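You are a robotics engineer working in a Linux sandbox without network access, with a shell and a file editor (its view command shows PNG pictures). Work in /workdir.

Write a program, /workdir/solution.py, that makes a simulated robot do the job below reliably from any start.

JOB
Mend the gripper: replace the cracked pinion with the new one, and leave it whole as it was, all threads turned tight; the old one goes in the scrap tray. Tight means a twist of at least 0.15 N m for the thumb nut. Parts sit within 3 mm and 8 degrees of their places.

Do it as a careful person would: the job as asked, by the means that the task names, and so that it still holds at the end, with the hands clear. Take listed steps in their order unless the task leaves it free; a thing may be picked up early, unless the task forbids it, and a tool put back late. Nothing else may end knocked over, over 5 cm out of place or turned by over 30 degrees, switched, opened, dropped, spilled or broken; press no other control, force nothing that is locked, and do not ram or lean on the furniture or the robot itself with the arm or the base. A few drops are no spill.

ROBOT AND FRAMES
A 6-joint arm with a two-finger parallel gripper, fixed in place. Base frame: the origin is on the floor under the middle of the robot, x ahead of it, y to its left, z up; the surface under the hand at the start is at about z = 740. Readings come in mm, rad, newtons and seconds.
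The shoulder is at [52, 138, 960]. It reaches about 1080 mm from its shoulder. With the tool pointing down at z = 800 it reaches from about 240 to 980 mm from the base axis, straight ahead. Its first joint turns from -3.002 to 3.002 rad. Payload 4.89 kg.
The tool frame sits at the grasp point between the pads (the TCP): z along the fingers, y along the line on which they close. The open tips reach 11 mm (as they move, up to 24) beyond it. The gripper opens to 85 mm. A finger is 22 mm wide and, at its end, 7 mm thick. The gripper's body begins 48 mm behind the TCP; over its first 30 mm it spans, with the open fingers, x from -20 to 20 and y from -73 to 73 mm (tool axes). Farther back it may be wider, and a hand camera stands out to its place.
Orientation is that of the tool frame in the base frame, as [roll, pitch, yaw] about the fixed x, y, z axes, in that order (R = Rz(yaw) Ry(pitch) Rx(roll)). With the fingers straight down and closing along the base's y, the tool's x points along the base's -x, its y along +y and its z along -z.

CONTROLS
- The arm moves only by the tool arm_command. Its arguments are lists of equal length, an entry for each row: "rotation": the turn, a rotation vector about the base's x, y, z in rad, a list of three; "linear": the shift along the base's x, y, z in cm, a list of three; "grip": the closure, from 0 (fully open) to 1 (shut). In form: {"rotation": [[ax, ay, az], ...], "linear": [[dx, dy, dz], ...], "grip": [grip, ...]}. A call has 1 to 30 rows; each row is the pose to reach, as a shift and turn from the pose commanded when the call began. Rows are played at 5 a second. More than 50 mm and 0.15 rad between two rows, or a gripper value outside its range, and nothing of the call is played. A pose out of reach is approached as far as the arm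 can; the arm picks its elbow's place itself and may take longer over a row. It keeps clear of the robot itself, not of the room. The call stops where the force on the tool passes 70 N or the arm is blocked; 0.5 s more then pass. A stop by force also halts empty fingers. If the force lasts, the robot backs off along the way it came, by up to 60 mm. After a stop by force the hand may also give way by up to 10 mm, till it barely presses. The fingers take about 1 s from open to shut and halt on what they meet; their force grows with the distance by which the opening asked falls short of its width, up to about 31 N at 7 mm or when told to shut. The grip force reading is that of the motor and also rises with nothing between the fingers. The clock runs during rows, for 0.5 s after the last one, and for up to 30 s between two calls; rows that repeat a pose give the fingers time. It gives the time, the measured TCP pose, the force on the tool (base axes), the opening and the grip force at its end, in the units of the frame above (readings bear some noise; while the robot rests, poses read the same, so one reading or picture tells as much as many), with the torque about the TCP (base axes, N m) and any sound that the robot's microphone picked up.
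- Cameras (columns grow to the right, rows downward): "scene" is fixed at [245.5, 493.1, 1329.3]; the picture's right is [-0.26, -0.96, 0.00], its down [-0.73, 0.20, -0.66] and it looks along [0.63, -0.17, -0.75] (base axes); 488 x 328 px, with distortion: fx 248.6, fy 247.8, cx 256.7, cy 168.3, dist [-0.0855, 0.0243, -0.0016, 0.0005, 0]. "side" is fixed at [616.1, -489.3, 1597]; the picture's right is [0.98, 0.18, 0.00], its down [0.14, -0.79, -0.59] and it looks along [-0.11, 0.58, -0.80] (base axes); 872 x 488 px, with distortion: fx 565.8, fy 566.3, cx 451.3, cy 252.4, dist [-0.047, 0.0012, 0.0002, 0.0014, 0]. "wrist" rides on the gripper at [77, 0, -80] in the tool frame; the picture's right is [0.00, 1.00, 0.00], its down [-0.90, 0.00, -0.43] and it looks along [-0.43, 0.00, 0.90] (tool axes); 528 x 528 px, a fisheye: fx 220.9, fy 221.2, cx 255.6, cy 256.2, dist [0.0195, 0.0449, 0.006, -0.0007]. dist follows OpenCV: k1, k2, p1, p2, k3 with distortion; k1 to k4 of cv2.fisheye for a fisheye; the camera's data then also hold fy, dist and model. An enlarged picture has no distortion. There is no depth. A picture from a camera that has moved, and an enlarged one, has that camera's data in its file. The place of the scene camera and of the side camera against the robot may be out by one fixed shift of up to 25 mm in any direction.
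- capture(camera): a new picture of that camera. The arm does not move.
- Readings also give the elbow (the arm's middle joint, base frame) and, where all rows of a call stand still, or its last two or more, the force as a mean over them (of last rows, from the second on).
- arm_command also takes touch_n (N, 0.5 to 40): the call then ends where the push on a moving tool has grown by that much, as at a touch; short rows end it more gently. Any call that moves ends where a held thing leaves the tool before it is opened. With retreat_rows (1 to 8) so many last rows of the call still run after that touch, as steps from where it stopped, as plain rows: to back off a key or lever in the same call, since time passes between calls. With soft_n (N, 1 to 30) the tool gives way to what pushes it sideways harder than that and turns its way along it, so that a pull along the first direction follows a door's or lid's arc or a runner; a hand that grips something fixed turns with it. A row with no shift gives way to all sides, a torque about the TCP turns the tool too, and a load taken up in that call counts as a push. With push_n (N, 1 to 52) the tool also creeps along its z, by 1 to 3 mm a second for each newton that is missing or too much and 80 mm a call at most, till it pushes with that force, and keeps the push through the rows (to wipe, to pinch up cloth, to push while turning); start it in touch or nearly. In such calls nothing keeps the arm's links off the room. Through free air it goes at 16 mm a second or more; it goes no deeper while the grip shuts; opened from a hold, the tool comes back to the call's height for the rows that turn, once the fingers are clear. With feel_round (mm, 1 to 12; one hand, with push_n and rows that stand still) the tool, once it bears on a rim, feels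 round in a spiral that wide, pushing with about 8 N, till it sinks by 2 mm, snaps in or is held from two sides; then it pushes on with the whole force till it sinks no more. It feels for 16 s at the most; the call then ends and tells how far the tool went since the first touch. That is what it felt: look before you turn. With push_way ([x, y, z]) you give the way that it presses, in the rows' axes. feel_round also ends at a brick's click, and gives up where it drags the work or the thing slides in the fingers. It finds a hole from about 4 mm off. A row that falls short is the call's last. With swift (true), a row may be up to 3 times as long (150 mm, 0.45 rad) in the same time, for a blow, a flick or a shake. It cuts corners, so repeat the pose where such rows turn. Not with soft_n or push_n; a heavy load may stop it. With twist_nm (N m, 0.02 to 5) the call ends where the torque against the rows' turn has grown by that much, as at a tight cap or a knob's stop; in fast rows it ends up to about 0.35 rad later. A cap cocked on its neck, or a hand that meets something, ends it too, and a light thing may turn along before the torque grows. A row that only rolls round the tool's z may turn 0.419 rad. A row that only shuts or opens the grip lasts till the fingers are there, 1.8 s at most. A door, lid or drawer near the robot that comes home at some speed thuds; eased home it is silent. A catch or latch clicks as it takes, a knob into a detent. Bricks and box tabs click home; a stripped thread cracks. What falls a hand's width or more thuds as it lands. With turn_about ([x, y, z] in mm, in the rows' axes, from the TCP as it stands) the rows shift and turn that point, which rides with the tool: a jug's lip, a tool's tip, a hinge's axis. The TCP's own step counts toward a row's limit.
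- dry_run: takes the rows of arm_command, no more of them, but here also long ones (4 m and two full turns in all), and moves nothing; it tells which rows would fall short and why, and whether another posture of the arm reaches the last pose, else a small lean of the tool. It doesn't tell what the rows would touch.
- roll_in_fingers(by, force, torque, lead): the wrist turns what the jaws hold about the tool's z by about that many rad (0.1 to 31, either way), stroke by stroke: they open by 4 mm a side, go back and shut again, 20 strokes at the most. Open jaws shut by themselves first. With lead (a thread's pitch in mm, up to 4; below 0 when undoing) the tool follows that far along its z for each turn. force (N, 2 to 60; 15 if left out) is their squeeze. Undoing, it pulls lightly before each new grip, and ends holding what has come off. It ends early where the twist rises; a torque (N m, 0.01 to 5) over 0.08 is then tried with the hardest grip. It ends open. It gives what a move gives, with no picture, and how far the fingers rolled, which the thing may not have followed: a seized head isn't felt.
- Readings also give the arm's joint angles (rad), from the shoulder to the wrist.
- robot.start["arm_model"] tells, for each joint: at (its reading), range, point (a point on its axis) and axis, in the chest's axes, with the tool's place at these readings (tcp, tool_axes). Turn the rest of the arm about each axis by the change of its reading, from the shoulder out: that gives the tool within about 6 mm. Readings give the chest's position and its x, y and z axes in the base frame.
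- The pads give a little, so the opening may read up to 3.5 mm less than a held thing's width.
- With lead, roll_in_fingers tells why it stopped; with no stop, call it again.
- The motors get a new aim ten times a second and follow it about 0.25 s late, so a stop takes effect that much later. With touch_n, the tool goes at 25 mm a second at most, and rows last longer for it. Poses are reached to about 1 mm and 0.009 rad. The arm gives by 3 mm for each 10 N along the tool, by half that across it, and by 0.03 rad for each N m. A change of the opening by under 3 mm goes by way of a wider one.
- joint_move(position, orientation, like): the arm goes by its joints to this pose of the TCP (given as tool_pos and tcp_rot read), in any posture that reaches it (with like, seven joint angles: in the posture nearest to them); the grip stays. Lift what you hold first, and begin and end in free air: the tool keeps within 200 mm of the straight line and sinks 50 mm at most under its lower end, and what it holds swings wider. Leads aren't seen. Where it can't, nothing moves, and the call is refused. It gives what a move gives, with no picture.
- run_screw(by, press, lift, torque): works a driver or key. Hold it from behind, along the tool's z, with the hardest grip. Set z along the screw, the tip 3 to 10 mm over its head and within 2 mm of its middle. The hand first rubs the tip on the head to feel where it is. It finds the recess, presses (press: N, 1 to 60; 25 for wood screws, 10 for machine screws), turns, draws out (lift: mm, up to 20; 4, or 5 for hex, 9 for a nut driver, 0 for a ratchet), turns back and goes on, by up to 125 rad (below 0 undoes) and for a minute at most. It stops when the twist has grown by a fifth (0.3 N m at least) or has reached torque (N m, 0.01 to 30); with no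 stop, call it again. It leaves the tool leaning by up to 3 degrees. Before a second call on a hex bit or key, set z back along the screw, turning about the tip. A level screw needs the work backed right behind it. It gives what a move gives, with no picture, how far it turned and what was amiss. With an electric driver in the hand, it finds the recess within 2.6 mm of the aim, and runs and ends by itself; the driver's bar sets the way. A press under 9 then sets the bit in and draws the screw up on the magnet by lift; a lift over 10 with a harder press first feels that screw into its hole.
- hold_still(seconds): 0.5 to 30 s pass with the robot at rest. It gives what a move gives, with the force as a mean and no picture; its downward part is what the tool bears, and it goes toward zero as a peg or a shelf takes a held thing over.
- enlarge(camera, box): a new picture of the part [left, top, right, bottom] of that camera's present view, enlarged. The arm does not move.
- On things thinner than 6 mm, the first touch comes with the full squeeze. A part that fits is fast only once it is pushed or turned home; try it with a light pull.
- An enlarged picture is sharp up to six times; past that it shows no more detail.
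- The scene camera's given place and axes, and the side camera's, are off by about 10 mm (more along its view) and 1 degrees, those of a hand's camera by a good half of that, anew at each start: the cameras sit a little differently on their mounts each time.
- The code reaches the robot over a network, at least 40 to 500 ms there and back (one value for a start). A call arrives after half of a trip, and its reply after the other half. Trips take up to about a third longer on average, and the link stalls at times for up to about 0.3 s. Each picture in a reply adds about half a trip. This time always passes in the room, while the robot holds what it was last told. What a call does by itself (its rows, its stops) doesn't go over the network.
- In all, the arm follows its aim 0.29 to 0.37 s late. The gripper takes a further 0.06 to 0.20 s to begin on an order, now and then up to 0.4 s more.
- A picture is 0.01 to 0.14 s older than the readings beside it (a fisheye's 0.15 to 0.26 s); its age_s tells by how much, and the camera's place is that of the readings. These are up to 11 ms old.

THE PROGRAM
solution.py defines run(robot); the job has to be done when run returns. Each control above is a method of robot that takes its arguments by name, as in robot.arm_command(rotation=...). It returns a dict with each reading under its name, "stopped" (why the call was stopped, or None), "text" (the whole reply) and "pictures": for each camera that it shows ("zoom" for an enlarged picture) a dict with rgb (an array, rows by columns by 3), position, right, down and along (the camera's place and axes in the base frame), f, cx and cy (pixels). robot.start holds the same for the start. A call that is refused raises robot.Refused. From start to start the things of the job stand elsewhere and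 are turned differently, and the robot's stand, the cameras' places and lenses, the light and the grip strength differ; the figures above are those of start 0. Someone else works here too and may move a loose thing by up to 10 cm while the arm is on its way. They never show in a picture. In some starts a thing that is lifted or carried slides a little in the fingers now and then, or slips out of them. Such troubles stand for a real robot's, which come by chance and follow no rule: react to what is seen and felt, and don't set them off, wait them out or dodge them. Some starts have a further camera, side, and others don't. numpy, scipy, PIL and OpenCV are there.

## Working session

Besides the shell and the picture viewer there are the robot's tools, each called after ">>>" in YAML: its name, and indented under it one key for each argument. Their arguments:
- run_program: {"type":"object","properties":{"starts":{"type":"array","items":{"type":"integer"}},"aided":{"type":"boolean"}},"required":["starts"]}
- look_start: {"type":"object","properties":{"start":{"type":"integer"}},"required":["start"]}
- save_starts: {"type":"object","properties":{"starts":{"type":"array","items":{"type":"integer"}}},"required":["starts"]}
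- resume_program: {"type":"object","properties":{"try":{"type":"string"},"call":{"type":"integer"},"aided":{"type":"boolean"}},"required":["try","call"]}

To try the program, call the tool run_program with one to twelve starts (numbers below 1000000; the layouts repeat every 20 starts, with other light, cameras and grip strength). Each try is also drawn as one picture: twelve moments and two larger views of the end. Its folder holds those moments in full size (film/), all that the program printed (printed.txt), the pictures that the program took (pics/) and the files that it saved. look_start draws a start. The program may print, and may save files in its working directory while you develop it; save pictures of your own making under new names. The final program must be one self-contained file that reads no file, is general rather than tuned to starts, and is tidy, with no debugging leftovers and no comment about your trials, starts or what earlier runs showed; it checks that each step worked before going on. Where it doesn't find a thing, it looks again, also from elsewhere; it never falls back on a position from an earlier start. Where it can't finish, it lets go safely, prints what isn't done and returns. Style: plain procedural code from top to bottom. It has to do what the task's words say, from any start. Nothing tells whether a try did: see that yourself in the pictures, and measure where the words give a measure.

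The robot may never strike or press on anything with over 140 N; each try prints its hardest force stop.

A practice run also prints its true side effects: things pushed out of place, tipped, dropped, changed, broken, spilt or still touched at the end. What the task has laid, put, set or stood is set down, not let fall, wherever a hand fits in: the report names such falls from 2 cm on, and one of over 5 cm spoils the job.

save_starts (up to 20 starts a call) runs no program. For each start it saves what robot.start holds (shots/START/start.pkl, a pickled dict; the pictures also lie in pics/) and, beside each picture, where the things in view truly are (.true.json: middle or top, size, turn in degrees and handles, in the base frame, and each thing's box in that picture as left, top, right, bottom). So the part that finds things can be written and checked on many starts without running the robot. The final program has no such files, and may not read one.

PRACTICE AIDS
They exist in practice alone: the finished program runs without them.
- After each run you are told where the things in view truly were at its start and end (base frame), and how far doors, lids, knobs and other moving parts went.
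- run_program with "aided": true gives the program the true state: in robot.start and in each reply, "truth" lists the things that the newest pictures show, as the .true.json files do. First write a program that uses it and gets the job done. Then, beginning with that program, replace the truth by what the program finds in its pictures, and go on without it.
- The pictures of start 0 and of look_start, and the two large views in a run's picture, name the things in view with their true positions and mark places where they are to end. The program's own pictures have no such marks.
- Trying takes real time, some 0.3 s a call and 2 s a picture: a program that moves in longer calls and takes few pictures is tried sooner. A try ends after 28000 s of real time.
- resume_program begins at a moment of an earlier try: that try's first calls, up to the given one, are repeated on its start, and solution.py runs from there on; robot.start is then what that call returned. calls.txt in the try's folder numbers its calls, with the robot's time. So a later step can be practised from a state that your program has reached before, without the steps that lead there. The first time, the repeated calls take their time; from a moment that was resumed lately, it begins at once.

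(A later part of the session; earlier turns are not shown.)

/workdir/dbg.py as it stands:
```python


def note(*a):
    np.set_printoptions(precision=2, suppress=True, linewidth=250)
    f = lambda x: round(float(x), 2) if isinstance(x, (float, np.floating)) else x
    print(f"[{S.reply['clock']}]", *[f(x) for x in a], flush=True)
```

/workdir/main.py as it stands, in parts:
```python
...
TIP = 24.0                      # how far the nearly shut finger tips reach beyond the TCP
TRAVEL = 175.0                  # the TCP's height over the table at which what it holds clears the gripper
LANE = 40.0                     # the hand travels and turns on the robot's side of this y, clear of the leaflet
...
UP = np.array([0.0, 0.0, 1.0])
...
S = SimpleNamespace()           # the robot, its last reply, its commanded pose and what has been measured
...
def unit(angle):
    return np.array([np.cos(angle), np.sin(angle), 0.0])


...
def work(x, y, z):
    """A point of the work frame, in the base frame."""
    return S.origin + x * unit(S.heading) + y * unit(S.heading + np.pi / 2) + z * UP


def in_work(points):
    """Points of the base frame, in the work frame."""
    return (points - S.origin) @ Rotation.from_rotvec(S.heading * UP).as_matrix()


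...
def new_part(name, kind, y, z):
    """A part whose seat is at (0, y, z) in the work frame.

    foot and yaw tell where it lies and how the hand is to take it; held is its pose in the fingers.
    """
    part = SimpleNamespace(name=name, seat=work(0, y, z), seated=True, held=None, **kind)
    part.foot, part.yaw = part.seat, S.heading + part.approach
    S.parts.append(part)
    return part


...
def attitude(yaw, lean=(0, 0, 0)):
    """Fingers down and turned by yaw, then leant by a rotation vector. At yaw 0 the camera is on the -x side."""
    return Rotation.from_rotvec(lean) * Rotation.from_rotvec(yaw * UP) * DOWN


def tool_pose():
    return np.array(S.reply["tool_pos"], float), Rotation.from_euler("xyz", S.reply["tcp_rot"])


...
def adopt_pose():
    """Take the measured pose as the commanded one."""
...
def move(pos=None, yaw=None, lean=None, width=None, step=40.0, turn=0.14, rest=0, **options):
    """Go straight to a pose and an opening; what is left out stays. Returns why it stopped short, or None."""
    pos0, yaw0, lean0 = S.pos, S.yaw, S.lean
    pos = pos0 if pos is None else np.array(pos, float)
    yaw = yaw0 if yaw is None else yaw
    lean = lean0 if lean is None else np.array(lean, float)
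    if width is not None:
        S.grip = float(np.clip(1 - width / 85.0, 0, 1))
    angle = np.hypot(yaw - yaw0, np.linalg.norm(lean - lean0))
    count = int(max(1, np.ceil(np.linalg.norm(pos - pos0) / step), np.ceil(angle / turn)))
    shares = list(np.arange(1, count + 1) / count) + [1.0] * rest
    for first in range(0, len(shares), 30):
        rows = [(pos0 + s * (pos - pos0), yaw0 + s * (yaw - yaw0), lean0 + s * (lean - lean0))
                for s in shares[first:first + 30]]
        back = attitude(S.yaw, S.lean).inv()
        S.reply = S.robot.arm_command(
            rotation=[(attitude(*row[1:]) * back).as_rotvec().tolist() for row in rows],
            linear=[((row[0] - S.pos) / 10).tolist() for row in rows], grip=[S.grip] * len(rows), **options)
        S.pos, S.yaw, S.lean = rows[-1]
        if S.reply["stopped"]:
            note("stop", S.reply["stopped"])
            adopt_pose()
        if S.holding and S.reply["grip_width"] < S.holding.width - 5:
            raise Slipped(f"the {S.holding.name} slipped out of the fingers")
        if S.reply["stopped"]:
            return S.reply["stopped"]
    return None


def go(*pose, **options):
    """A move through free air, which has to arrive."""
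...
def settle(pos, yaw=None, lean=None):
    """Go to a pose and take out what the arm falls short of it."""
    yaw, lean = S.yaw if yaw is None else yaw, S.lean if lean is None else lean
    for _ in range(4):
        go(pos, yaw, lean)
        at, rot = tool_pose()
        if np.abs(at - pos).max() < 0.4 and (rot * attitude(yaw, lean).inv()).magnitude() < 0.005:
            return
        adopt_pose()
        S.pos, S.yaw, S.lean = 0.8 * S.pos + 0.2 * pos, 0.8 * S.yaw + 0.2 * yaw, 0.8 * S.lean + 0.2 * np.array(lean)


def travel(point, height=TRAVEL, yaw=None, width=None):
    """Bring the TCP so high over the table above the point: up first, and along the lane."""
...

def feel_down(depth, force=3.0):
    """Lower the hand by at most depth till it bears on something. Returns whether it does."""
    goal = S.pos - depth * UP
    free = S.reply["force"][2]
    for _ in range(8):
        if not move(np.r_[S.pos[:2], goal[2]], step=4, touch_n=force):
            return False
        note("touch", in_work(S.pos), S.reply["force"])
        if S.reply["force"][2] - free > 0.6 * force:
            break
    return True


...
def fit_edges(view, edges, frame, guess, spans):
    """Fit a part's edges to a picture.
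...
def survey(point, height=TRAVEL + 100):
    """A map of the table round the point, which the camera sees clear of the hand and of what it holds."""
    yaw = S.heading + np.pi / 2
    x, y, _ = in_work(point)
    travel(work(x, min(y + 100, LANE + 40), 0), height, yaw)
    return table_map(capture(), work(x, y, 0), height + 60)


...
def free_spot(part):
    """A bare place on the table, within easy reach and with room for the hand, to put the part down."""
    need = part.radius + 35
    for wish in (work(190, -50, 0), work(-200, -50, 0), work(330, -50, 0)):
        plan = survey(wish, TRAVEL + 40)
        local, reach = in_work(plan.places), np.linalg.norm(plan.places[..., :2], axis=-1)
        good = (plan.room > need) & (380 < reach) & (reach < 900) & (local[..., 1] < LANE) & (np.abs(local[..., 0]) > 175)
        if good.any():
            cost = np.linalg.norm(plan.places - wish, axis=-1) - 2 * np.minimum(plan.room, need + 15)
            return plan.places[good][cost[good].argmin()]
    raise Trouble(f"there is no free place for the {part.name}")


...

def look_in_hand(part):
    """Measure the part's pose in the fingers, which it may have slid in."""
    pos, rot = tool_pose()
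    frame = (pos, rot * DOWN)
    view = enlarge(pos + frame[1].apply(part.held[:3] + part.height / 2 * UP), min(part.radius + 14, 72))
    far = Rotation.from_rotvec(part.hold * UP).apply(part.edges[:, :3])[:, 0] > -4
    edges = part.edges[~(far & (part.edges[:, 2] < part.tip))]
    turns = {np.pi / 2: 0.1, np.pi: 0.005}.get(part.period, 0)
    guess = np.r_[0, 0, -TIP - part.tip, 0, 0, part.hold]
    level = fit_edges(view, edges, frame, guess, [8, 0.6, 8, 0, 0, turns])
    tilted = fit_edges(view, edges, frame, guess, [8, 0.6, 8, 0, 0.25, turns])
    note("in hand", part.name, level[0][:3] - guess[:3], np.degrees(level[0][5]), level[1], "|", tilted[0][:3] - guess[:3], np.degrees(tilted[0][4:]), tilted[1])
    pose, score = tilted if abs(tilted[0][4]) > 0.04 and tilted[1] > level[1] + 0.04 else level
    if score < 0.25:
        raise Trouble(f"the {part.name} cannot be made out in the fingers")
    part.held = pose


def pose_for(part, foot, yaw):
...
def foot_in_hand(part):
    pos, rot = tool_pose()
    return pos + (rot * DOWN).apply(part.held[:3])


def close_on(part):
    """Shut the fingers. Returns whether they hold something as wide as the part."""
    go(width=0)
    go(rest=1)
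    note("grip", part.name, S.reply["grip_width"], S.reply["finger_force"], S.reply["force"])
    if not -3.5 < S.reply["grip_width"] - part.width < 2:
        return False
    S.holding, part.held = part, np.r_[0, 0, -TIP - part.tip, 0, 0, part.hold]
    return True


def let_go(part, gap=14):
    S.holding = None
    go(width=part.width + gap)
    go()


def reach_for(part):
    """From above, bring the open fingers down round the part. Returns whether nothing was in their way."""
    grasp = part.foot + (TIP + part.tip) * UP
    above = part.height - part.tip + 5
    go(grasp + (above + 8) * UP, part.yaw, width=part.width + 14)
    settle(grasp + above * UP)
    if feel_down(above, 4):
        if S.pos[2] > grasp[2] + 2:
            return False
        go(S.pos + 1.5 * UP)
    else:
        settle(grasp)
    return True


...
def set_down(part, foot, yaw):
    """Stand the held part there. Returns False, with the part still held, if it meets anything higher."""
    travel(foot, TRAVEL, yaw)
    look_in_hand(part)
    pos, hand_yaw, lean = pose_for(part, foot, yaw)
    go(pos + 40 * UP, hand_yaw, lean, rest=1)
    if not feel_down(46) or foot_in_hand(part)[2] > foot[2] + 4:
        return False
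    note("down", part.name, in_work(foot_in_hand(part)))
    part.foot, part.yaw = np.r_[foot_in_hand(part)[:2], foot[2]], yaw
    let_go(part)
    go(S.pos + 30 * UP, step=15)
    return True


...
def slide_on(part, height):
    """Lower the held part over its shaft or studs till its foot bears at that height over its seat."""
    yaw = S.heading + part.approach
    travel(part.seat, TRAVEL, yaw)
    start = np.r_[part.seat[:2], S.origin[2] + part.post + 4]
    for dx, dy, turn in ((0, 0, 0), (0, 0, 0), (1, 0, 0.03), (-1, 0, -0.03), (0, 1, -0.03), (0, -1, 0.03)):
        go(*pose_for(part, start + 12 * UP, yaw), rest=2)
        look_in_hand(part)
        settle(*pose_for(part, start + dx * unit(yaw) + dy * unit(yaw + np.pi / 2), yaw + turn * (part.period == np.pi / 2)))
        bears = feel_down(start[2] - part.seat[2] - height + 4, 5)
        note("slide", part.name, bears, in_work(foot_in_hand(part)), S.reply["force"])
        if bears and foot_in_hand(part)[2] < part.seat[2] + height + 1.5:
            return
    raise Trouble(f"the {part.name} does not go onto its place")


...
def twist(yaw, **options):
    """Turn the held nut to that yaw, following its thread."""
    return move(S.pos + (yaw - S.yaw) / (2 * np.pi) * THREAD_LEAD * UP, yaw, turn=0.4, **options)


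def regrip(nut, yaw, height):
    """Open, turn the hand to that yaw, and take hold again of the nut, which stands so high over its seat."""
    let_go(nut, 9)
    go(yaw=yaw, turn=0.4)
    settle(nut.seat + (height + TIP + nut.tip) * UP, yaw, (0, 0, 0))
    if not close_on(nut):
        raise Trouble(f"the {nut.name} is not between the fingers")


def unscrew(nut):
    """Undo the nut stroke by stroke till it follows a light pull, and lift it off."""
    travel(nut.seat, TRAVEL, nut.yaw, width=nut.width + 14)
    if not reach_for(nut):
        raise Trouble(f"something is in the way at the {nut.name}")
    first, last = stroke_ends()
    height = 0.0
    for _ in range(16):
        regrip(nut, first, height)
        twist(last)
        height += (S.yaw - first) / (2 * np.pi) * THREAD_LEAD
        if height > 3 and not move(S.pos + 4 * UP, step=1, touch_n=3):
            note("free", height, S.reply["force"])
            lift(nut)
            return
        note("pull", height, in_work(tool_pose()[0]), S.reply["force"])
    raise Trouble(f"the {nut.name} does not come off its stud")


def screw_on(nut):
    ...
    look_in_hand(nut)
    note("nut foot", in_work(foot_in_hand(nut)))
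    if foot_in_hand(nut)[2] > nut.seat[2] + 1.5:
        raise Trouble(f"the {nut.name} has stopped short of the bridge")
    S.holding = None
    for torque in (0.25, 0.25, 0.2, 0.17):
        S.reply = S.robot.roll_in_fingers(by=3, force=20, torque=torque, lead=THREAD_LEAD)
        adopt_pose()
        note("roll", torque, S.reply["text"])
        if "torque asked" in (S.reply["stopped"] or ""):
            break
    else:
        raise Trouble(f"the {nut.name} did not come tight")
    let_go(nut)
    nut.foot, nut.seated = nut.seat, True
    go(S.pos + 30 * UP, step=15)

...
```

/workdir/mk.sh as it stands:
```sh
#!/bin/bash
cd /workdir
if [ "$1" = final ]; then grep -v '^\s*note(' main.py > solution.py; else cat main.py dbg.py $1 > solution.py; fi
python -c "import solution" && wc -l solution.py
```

```bash
cd /workdir && grep -v '^[a-z]' runs/013_start0/printed.txt | grep -v 'stop stopped in row' | cut -c1-220 | head -190
```

```text
[32.6] calibration 9 [-1.04 -3.15 -0.44  0.04 -0.56  0.54  1.16 -3.77  0.13 -0.59  0.05  0.11  0.18 -0.08 -0.08  0.09] 0.29 ERR [-0.08  0.06] 0.13 -0.13
[39.9] blobs [array([-299.29,  -57.82,   -0.  ])]
[44.6] sight new pinion [-296.52  -55.74   -0.  ] [-0.65  1.88  0.    0.    0.    1.16] 0.55
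[70.2] grip near thumb nut 25.9 31.1 [-0.4, -0.4, 1.3]
[73.0] pull 0.64 [  0.36 -51.88 115.97] [1.5, -3.9, 0.1]
[84.8] grip near thumb nut 26.0 31.2 [-1.5, -0.9, 0.2]
[87.6] pull 1.27 [  1.28 -51.95 115.97] [3.0, -3.1, -1.3]
[99.3] grip near thumb nut 25.8 30.3 [-3.0, -0.5, 0.3]
[102.1] pull 1.91 [  0.22 -51.88 116.67] [0.5, -0.2, 0.3]
[110.9] grip near thumb nut 26.4 30.9 [-0.7, 0.0, 1.2]
[113.7] pull 2.55 [  0.43 -51.95 117.47] [1.8, -3.5, -0.3]
[124.1] grip near thumb nut 26.1 30.4 [1.2, -0.7, 0.3]
[128.4] pull 3.18 [  0.15 -52.1  117.87] [0.0, 0.8, -0.5]
[140.2] grip near thumb nut 26.0 30.4 [0.9, -0.3, 0.4]
[144.5] pull 3.82 [ -0.2  -52.03 118.27] [-0.3, 0.1, 0.4]
[156.9] grip near thumb nut 26.1 30.4 [-0.5, 0.2, -0.6]
[161.1] pull 4.46 [  0.01 -52.1  118.77] [0.0, 0.1, 1.1]
[172.6] grip near thumb nut 26.1 30.9 [1.0, 0.8, 0.8]
[176.7] pull 5.09 [ -0.06 -51.88 119.97] [1.2, 0.3, 0.2]
[188.5] grip near thumb nut 26.1 30.9 [0.9, 0.4, 0.1]
[192.4] pull 5.73 [ -0.13 -51.95 120.47] [-0.7, 0.0, 0.2]
[204.4] grip near thumb nut 26.0 30.5 [-0.4, 0.4, 0.4]
[208.9] free 6.37 [0.7, -0.5, -0.2]
[220.5] in hand near thumb nut [ 0.44  0.11 -0.31] 0.0 0.77 | [ 0.66  0.13 -0.45] [-0.38  0.  ] 0.78
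[226.3] touch [189.44 -49.76  26.17] [0.3, -0.2, 0.4]
[227.5] touch [189.44 -49.9   26.17] [0.0, -0.3, -0.4]
[228.7] touch [189.3  -49.47  26.17] [-0.6, -0.2, -0.1]
[229.9] touch [189.3  -49.47  26.17] [0.5, 0.2, 0.2]
[231.0] touch [189.23 -49.55  26.17] [0.6, 0.4, 0.3]
[232.2] touch [189.23 -49.55  26.17] [0.9, 0.4, -0.1]
[233.4] touch [189.23 -49.55  26.17] [-0.3, 0.4, 1.0]
[234.6] touch [189.16 -49.62  26.17] [0.0, -0.3, 0.2]
[234.6] down near thumb nut [189.14 -49.12  -1.14]
[262.1] grip far thumb nut 26.3 31.0 [-1.8, 0.5, 0.0]
[265.1] pull 0.64 [ -0.16  52.06 115.47] [-2.4, 3.0, -3.2]
[276.7] grip far thumb nut 25.9 30.6 [0.6, -0.3, 0.3]
[279.5] pull 1.27 [  0.2   51.85 116.37] [3.6, -1.2, 0.1]
[288.3] grip far thumb nut 25.9 31.1 [1.9, 0.5, 0.6]
[291.1] pull 1.91 [  0.2   52.13 116.77] [-1.4, -2.4, 0.0]
[302.8] grip far thumb nut 25.9 30.7 [-0.1, -0.4, 0.9]
[305.6] pull 2.55 [ -0.09  51.99 117.77] [0.9, 2.7, -0.4]
[317.1] grip far thumb nut 25.7 31.0 [0.7, -0.3, -0.2]
[321.8] pull 3.18 [  0.06  52.13 118.27] [-0.3, 0.9, 0.0]
[333.7] grip far thumb nut 26.1 30.7 [-0.2, 0.3, 0.1]
[337.7] pull 3.82 [ -0.01  51.92 118.97] [-0.3, -0.2, -0.3]
[347.5] grip far thumb nut 25.9 30.6 [-0.9, 0.0, 0.8]
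[351.7] pull 4.46 [ -0.01  51.92 119.27] [-0.6, -0.1, 1.1]
[361.9] grip far thumb nut 26.1 30.4 [0.9, 0.7, 0.4]
[365.9] pull 5.09 [ -0.23  51.99 119.87] [-0.1, 0.2, 0.4]
[377.5] grip far thumb nut 25.9 30.6 [0.3, -0.2, 0.8]
[381.8] pull 5.73 [ -0.44  51.78 121.37] [-0.7, -0.6, 0.4]
[394.4] grip far thumb nut 25.9 31.4 [2.9, 0.1, 1.0]
[398.8] free 6.37 [0.6, 0.3, 0.6]
[410.2] in hand far thumb nut [ 0.75  0.18 -0.95] 0.0 0.78 | [ 0.59  0.17 -0.84] [0.27 0.  ] 0.79
[415.8] touch [177.04  24.96  27.17] [0.5, 0.3, 0.1]
[417.0] touch [177.04  24.96  27.17] [0.3, 0.0, 0.1]
[418.1] touch [177.04  24.96  27.17] [0.0, 0.8, -0.4]
[419.2] touch [177.46  25.24  27.17] [-0.2, 0.3, -0.5]
[420.4] touch [177.46  25.24  27.17] [0.1, 0.6, 0.2]
[421.6] touch [177.39  25.17  27.17] [0.1, -0.3, 0.0]
[422.7] touch [177.39  25.17  27.17] [0.3, -0.8, 0.5]
[423.9] touch [177.95  25.74  27.17] [-0.3, -0.5, 1.0]
[423.9] down far thumb nut [177.93  26.49  -0.78]
[441.8] grip bearing bridge 35.9 31.2 [-0.8, 0.4, -0.3]
[441.8] in hand bearing bridge [ 0.62  0.19 -0.16] 0.33 0.48 | [ 0.99  0.24 -0.31] [-0.77  0.22] 0.49
[441.8] foot [ 0.07  0.59 82.01]
[458.5] in hand bearing bridge [0.12 0.13 0.28] 0.05 0.71 | [-0.    0.09  0.15] [0.48 0.07] 0.72
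[464.4] touch [-429.29  -44.37   25.17] [0.7, -0.2, 1.1]
[464.4] down bearing bridge [-429.4   -44.3     0.25]
[485.9] grip bearing 21.9 30.6 [0.1, -0.1, 0.5]
[485.9] in hand bearing [ 0.99  0.17 -0.48] 0.0 0.78 | [ 0.96  0.17 -0.45] [0.06 0.  ] 0.78
[485.9] foot [ 0.12  0.12 81.09]
[498.0] in hand bearing [ 1.25  0.17 -0.9 ] 0.0 0.77 | [ 1.89  0.17 -1.51] [-1.12  0.  ] 0.78
[503.6] touch [248.81 -98.7   26.27] [0.0, 1.0, 0.5]
[504.7] touch [248.73 -98.77  26.27] [0.8, 0.2, 1.2]
[504.7] down bearing [248.46 -97.46  -0.13]
[523.0] grip spacer bush 16.9 30.8 [0.2, 0.5, 0.5]
[523.0] in hand spacer bush [-0.16  0.16  0.85] 0.0 0.55 | [ 5.88  0.12 -4.56] [-7.49  0.  ] 0.49
[523.0] foot [-0.1  -0.18 69.62]
[535.7] in hand spacer bush [0.35 0.2  0.17] 0.0 0.68 | [-0.27  0.17  0.79] [0.65 0.  ] 0.68
[541.3] touch [ 179.57 -124.73   25.87] [0.4, -0.3, 0.8]
[542.5] touch [ 179.14 -124.88   25.87] [-0.8, 0.3, 0.4]
[543.7] touch [ 179.14 -124.88   25.87] [-0.4, 0.5, 0.1]
[544.8] touch [ 179.14 -124.88   25.87] [-0.4, -0.2, 0.1]
[546.0] touch [ 179.07 -124.95   25.87] [0.3, -0.6, 0.4]
[547.1] touch [ 179.07 -124.95   25.87] [-0.7, -0.5, 1.2]
[548.3] touch [ 179.07 -125.09   25.97] [-0.4, 0.1, 0.4]
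[549.4] touch [ 179.   -125.02   25.97] [0.2, -0.5, 0.5]
[549.4] down spacer bush [ 178.85 -124.57    0.14]
[568.3] grip cracked pinion 21.7 30.9 [-0.3, 1.2, 1.4]
[568.3] in hand cracked pinion [ 1.    0.21 -1.27] 44.96 0.45 | [ 1.12  0.22 -1.26] [-0.39 44.99] 0.45
[568.3] foot [ 0.28  0.8  44.2 ]
[579.9] tray [350.89   0.84  -0.13] (110.61658477783203, 132.54058837890625) 41.63
[584.4] tray [351.39   0.73  -0.13] (110.60216522216797, 130.52244567871094) 41.99
[588.5] in hand cracked pinion [ 1.55  0.37 -1.85] 44.9 0.51 | [ 1.09  0.28 -1.64] [ 0.76 44.57] 0.52
[595.3] touch [351.61  -0.24  41.37] [0.0, -0.5, 0.5]
[596.5] touch [351.61  -0.24  41.37] [-0.1, -0.7, 0.0]
[597.7] touch [351.61  -0.24  41.37] [0.1, 0.2, 0.5]
[598.9] touch [351.61  -0.24  41.37] [-0.2, -0.1, 0.6]
[600.1] touch [351.61  -0.24  41.37] [0.2, 0.1, 0.6]
[601.3] touch [351.61  -0.24  41.37] [0.1, -0.6, 0.1]
[602.5] touch [351.68  -0.32  41.37] [0.0, 0.3, 0.1]
[603.6] touch [351.89  -0.39  41.37] [0.2, 0.4, 0.4]
[603.6] down cracked pinion [351.46   1.09   2.52]
[613.0] sight new pinion [-298.4  -56.4   -0. ] [0.17 0.03 0.   0.   0.   0.79] 0.53
[624.1] grip new pinion 22.1 30.6 [0.4, -0.3, 1.0]
[624.1] in hand new pinion [ 0.78  0.22 -1.98] 45.78 0.5 | [ 1.11  0.21 -1.97] [-0.93 45.76] 0.5
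[624.1] foot [-297.21  -55.81   -1.51]
[634.4] in hand new pinion [ 0.93  0.19 -2.17] 45.53 0.54 | [ 0.8   0.19 -2.24] [ 0.58 45.53] 0.54
[641.5] touch [ -0.18   0.02 103.87] [1.2, -0.2, -0.1]
[643.2] touch [-0.04 -0.12 93.87] [1.3, 0.8, -0.8]
[645.0] touch [-0.04  0.02 82.47] [2.5, -0.3, -0.5]
[646.3] touch [-0.04  0.02 82.47] [2.6, -0.5, -0.9]
[647.3] slide new pinion False [ 0.52  1.03 43.3 ] [3.1, -1.0, 4.1]
[648.9] in hand new pinion [ 1.19  0.19 -2.38] 45.76 0.54 | [ 1.41  0.22 -2.31] [-0.8  45.83] 0.54
[656.5] touch [ -0.6   -0.69 128.47] [-0.3, 0.3, 0.2]
[658.8] touch [ -0.53  -0.34 108.07] [3.5, -0.2, 0.3]
[660.5] touch [-0.39 -0.19 96.07] [1.3, 0.5, -1.5]
[662.3] touch [-0.04 -0.26 83.57] [1.0, 1.0, -0.2]
[663.5] touch [ 0.1  -0.12 82.77] [0.0, 0.2, 1.3]
[664.8] touch [-0.04 -0.12 82.77] [1.1, 1.1, 0.3]
[666.1] touch [-0.04 -0.12 82.77] [0.8, 0.2, -0.2]
[667.4] touch [-0.04 -0.12 82.77] [0.2, 0.5, 0.8]
[667.4] slide new pinion True [ 0.78  0.75 43.39] [0.2, 0.5, 0.8]
[675.5] marks [[-62.89 -34.61  55.2 ]
 [-62.92 -26.38  55.2 ]
 [ 63.08  26.13  55.2 ]
 [ 63.11  34.28  55.2 ]]
True
[679.4] sight spacer bush [ 178.85 -124.57    0.  ] [-0.26  0.13  0.    0.    0.    0.  ] 0.68
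[693.5] grip spacer bush 16.8 30.6 [0.8, -0.1, -0.4]
[693.5] in hand spacer bush [0.2  0.14 0.94] 0.0 0.73 | [1.07 0.17 0.17] [-1.24  0.  ] 0.74
[693.5] foot [ 178.21 -124.73    0.41]
[702.6] in hand spacer bush [0.21 0.17 0.94] 0.0 0.72 | [0.54 0.19 0.63] [-0.35  0.  ] 0.72
[710.1] touch [-0.25 -0.34 94.57] [0.9, 0.1, 1.2]
[711.4] touch [-0.11 -0.48 94.57] [0.7, 0.9, -0.5]
[712.5] touch [-0.11 -0.48 94.57] [1.8, 0.2, 0.3]
[713.8] touch [ 0.03 -0.48 94.57] [1.1, 0.3, 0.0]
[715.0] touch [ 0.03 -0.48 94.57] [0.2, -0.1, -0.2]
[716.1] touch [ 0.03 -0.48 94.57] [0.3, -0.9, 0.3]
[717.4] touch [ 0.03 -0.48 94.57] [0.7, -0.2, 0.3]
[718.5] touch [ 0.03 -0.48 94.57] [0.4, 0.3, -0.7]
[718.5] slide spacer bush True [-0.02 -0.23 69.51] [0.4, 0.3, -0.7]
[725.9] sight bearing [248.46 -97.46   0.  ] [-0.39  0.05  0.    0.    0.    0.  ] 0.8
[738.3] grip bearing 21.8 30.7 [0.3, -0.2, -0.9]
[738.3] in hand bearing [ 0.99  0.17 -1.02] 0.0 0.82 | [ 0.93  0.16 -0.99] [0.15 0.  ] 0.82
[738.3] foot [248.89 -97.02  -0.55]
[747.4] in hand bearing [ 0.79  0.18 -0.75] 0.0 0.8 | [ 0.85  0.18 -0.8 ] [-0.12  0.  ] 0.8
[753.7] touch [  0.32  -0.62 117.87] [0.4, 0.6, -0.2]
[754.8] touch [  0.32  -0.62 117.87] [0.4, 0.8, 0.4]
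[756.0] touch [  0.32  -0.62 117.87] [-0.3, 0.1, 0.0]
[757.1] touch [  0.18  -0.48 117.57] [0.2, 0.1, 0.2]
[758.4] touch [  0.32  -0.76 117.87] [-0.3, 0.5, 0.5]
[760.1] touch [ -0.32  -0.41 107.17] [0.4, -1.2, 0.5]
[761.4] touch [ -0.18  -0.41 107.17] [0.4, 0.6, 0.0]
[762.5] touch [ -0.04  -0.41 107.17] [0.1, 0.6, 0.4]
[762.5] slide bearing True [ 0.35  0.26 80.92] [0.1, 0.6, 0.4]
[770.5] sight bearing bridge [-429.4  -44.3    0. ] [-0.36 -0.08  0.    0.    0.   -0.  ] 0.68
[783.0] grip bearing bridge 36.0 31.6 [-0.2, -0.3, -0.1]
[783.0] in hand bearing bridge [ 0.08  0.15 -0.62] 0.06 0.67 | [-0.34 -0.04  0.03] [0.68 0.3 ] 0.69
[783.0] foot [-429.56  -44.43   -0.25]
[793.1] in hand bearing bridge [-0.51  0.06 -0.6 ] 0.19 0.66 | [-0.34  0.05 -1.08] [-0.46  0.14] 0.66
[799.4] touch [ -0.04   0.87 107.47] [-1.8, -3.7, 0.6]
[800.5] touch [ -0.04   0.87 107.47] [-1.0, -3.6, 0.3]
[801.7] touch [ -0.04   0.87 107.47] [-1.1, -3.6, 0.8]
[802.9] touch [ -0.11   0.94 107.47] [-0.7, -4.1, 0.7]
[804.0] touch [ -0.11   0.94 107.37] [-0.7, -3.4, 0.5]
[805.1] touch [ -0.11   0.94 107.37] [-1.7, -4.6, 1.4]
[806.3] touch [ -0.11   0.94 107.37] [-0.6, -4.6, 1.0]
[807.5] touch [ -0.11   0.94 107.37] [-1.2, -3.0, 0.5]
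[807.5] slide bearing bridge True [-0.08  0.29 81.58] [-1.2, -3.0, 0.5]
[814.6] sight near thumb nut [189.14 -49.12   0.  ] [-1.05  0.19  0.    0.    0.    0.  ] 0.67
[829.1] grip near thumb nut 25.8 30.9 [-0.5, 0.7, -0.5]
[829.1] in hand near thumb nut [ 0.48  0.16 -1.06] 0.0 0.77 | [ 0.47  0.16 -1.06] [0.01 0.  ] 0.77
[829.1] foot [188.26 -49.13  -1.09]
[838.0] in hand near thumb nut [ 0.28  0.16 -0.78] 0.0 0.8 | [ 0.45  0.17 -0.87] [-0.31  0.  ] 0.8
[844.5] touch [  0.08 -51.88 120.97] [0.3, 0.4, 0.6]
[845.7] touch [  0.08 -51.88 120.97] [1.1, -0.9, -0.3]
[846.9] touch [  0.15 -51.95 120.97] [0.4, 0.2, 0.0]
[848.1] touch [  0.15 -51.95 120.97] [1.7, -0.8, 0.4]
[849.3] touch [  0.15 -51.95 120.97] [0.1, 0.5, 0.5]
[850.5] touch [  0.15 -51.95 120.97] [0.5, -0.9, -0.3]
[851.8] touch [  0.15 -51.95 120.97] [0.2, -0.4, 0.4]
[853.0] touch [  0.15 -51.95 120.97] [0.6, -0.4, -0.3]
[853.0] slide near thumb nut True [  0.33 -51.54  93.19] [0.6, -0.4, -0.3]
[854.6] stroke 5.76 -85.24 [3.1, -0.4, -3.6] [0.01, 0.04, 0.04]
[866.8] grip near thumb nut 25.8 30.7 [1.5, 0.8, 0.9]
[869.8] stroke 5.13 -85.24 [0.4, 1.3, 1.7] [-0.02, -0.01, 0.02]
[882.0] grip near thumb nut 26.2 30.9 [-0.4, -1.7, 1.1]
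[884.8] stroke 4.49 -85.24 [1.5, 0.8, -0.2] [0.0, 0.03, 0.03]
```

View /workdir/runs/013_start0/film.png

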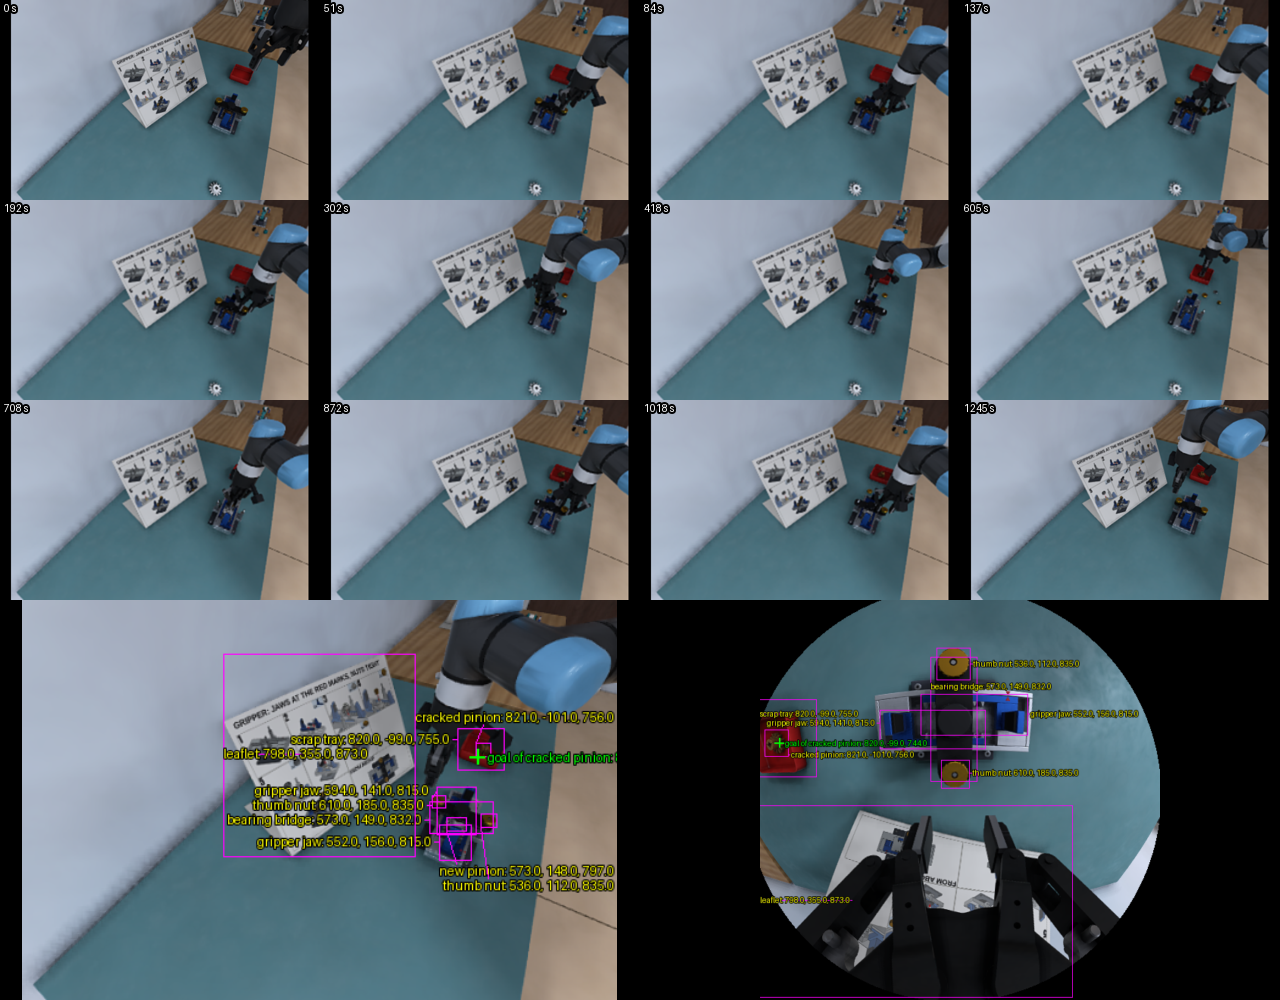

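```bash
cd /workdir
python - <<'E'
s=open('/workdir/main.py').read()
def rep(a,b):
    global s
    assert s.count(a)==1,(s.count(a),a)
    s=s.replace(a,b)
rep('''def feel_down(depth, force=3.0):
    """Lower the hand by at most depth till it bears on something. Returns whether it does."""
    goal = S.pos - depth * UP
    free = S.reply["force"][2]
    for _ in range(8):
        if not move(np.r_[S.pos[:2], goal[2]], step=4, touch_n=force):
            return False
        note("touch", in_work(S.pos), S.reply["force"])
        if S.reply["force"][2] - free > 0.6 * force:
            break
    return True
''','''def feel_down(depth, force=4.0):
    """Lower the hand by at most depth, on past mere rubs, till it bears on something. Returns whether it does."""
    goal, reached = S.pos - depth * UP, np.inf
    while move(goal, step=4, touch_n=force):
        note("touch", in_work(S.pos), S.reply["force"])
        if S.pos[2] > reached - 0.4:
            return True
        reached = S.pos[2]
    return False
''')
rep('''            note("stop", S.reply["stopped"])
''','''            note("stop", S.reply["stopped"]) if "as much as was asked" not in S.reply["stopped"] else 0
''')
rep('''    for _ in range(4):
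        go(pos, yaw, lean)
        at, rot = tool_pose()
        if np.abs(at - pos).max() < 0.4 and (rot * attitude(yaw, lean).inv()).magnitude() < 0.005:
            return
        adopt_pose()
        S.pos, S.yaw, S.lean = 0.8 * S.pos + 0.2 * pos, 0.8 * S.yaw + 0.2 * yaw, 0.8 * S.lean + 0.2 * np.array(lean)
''','''    go(pos, yaw, lean)
    for _ in range(3):
        at, rot = tool_pose()
        if np.abs(at - pos).max() < 0.45 and (rot * attitude(yaw, lean).inv()).magnitude() < 0.007:
            return
        adopt_pose()
        S.pos, S.yaw, S.lean = 0.8 * S.pos + 0.2 * pos, 0.8 * S.yaw + 0.2 * yaw, 0.8 * S.lean + 0.2 * np.array(lean)
        go(pos, yaw, lean)
''')
rep('''def look_in_hand(part):
    """Measure the part's pose in the fingers, which it may have slid in."""
''','''def look_in_hand(part, standing=False):
    """Measure the part's pose in the fingers, which it may have slid in.

    While it is still standing where it was taken, its height is known, which shows the measurement's bias.
    """
''')
rep('''    guess = np.r_[0, 0, -TIP - part.tip, 0, 0, part.hold]
    level = fit_edges(view, edges, frame, guess, [8, 0.6, 8, 0, 0, turns])
    tilted = fit_edges(view, edges, frame, guess, [8, 0.6, 8, 0, 0.25, turns])
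''','''    guess = np.r_[0, 0, -TIP - part.tip, 0, 0, part.hold]
    level = fit_edges(view, edges, frame, guess, [8, 0.6, 8, 0, 0, turns])
    if standing:
        guess[2] = part.foot[2] - pos[2]
        part.held, score = fit_edges(view, edges, frame, guess, [8, 0.6, 0, 0, 0, turns])
        part.bias = np.clip(level[0] - part.held, -2, 2) * [1, 0, 1, 0, 0, 0]
        note("standing", part.name, part.held[:3] - guess[:3], np.degrees(part.held[5]), score, "bias", part.bias[:3], "foot", in_work(foot_in_hand(part)))
        return
    tilted = fit_edges(view, edges, frame, guess, [8, 0.6, 8, 0, 0.25, turns])
''')
rep('''    note("in hand", part.name, level[0][:3] - guess[:3], np.degrees(level[0][5]), level[1], "|", tilted[0][:3] - guess[:3], np.degrees(tilted[0][4:]), tilted[1])''',
'''    note("in hand", part.name, (level[0] - part.bias - part.held)[:3], np.degrees(level[0][5]), level[1], "|", (tilted[0] - part.bias - part.held)[:3], np.degrees(tilted[0][4:]), tilted[1])''')
rep("    part.held = pose\n","    part.held = pose - part.bias\n")
rep("seated=True, held=None, **kind)","seated=True, held=None, bias=np.zeros(6), **kind)")
rep('''            look_in_hand(part)
            note("foot", in_work(foot_in_hand(part)))
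''','''            look_in_hand(part, standing=True)
''')
rep('''    go(width=0)
    go(rest=1)
''','''    go(width=0)
    if S.reply["finger_force"] < 15:
        go(rest=2)
''')
rep('''    go(width=part.width + gap)
    go()
''','''    go(width=part.width + gap)
    if S.reply["grip_width"] < part.width + gap / 2:
        go(rest=2)
''')
rep('''    go(yaw=yaw, turn=0.4)
    settle(nut.seat + (height + TIP + nut.tip) * UP, yaw, (0, 0, 0))
''','''    go(yaw=yaw, turn=0.4)
    go(nut.seat + (height + TIP + nut.tip) * UP, yaw, (0, 0, 0))
''')
rep('''        regrip(nut, first, height)
        twist(last)
''','''        regrip(nut, first, height)
        if not height:
            look_in_hand(nut, standing=True)
        twist(last)
''')
rep('''    need = part.radius + 35
    for wish in (work(190, -50, 0), work(-200, -50, 0), work(330, -50, 0)):
        plan = survey(wish, TRAVEL + 40)
        local, reach = in_work(plan.places), np.linalg.norm(plan.places[..., :2], axis=-1)
        good = (plan.room > need) & (380 < reach) & (reach < 900) & (local[..., 1] < LANE) & (np.abs(local[..., 0]) > 175)
        if good.any():
            cost = np.linalg.norm(plan.places - wish, axis=-1) - 2 * np.minimum(plan.room, need + 15)
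            return plan.places[good][cost[good].argmin()]
''','''    need = part.width / 2 + 38
    along = np.round((part.radius - part.width / 2) * unit(S.heading + np.pi / 2)[1::-1] / 2).astype(int)
    for wish in (work(190, -30, 0), work(-200, -30, 0), work(-350, -30, 0), work(350, -30, 0)):
        plan = survey(wish, TRAVEL + 60)
        room = np.min([np.roll(plan.room, side * along, (0, 1)) for side in (-1, 0, 1)], 0)
        local, reach = in_work(plan.places), np.linalg.norm(plan.places[..., :2], axis=-1)
        good = (room > need) & (380 < reach) & (reach < 900) & (local[..., 1] < LANE) & (np.abs(local[..., 0]) > 175)
        if good.any():
            cost = np.linalg.norm(plan.places - wish, axis=-1) - 2 * np.minimum(room, need + 10)
            return plan.places[good][cost[good].argmin()]
''')
rep('''note("roll", torque, S.reply["text"])''','''note("roll", torque, S.reply["fingers rolled"], S.reply["stopped"])''')
rep("    if feel_down(above, 4):","    if feel_down(above):")
rep("if not feel_down(46) or","if not feel_down(47) or")
rep("feel_down(start[2] - part.seat[2] - height + 4, 5)","feel_down(start[2] - part.seat[2] - height + 6, 5)")
open('/workdir/main.py','w').write(s)
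E
./mk.sh
```

```text
840 solution.py
```

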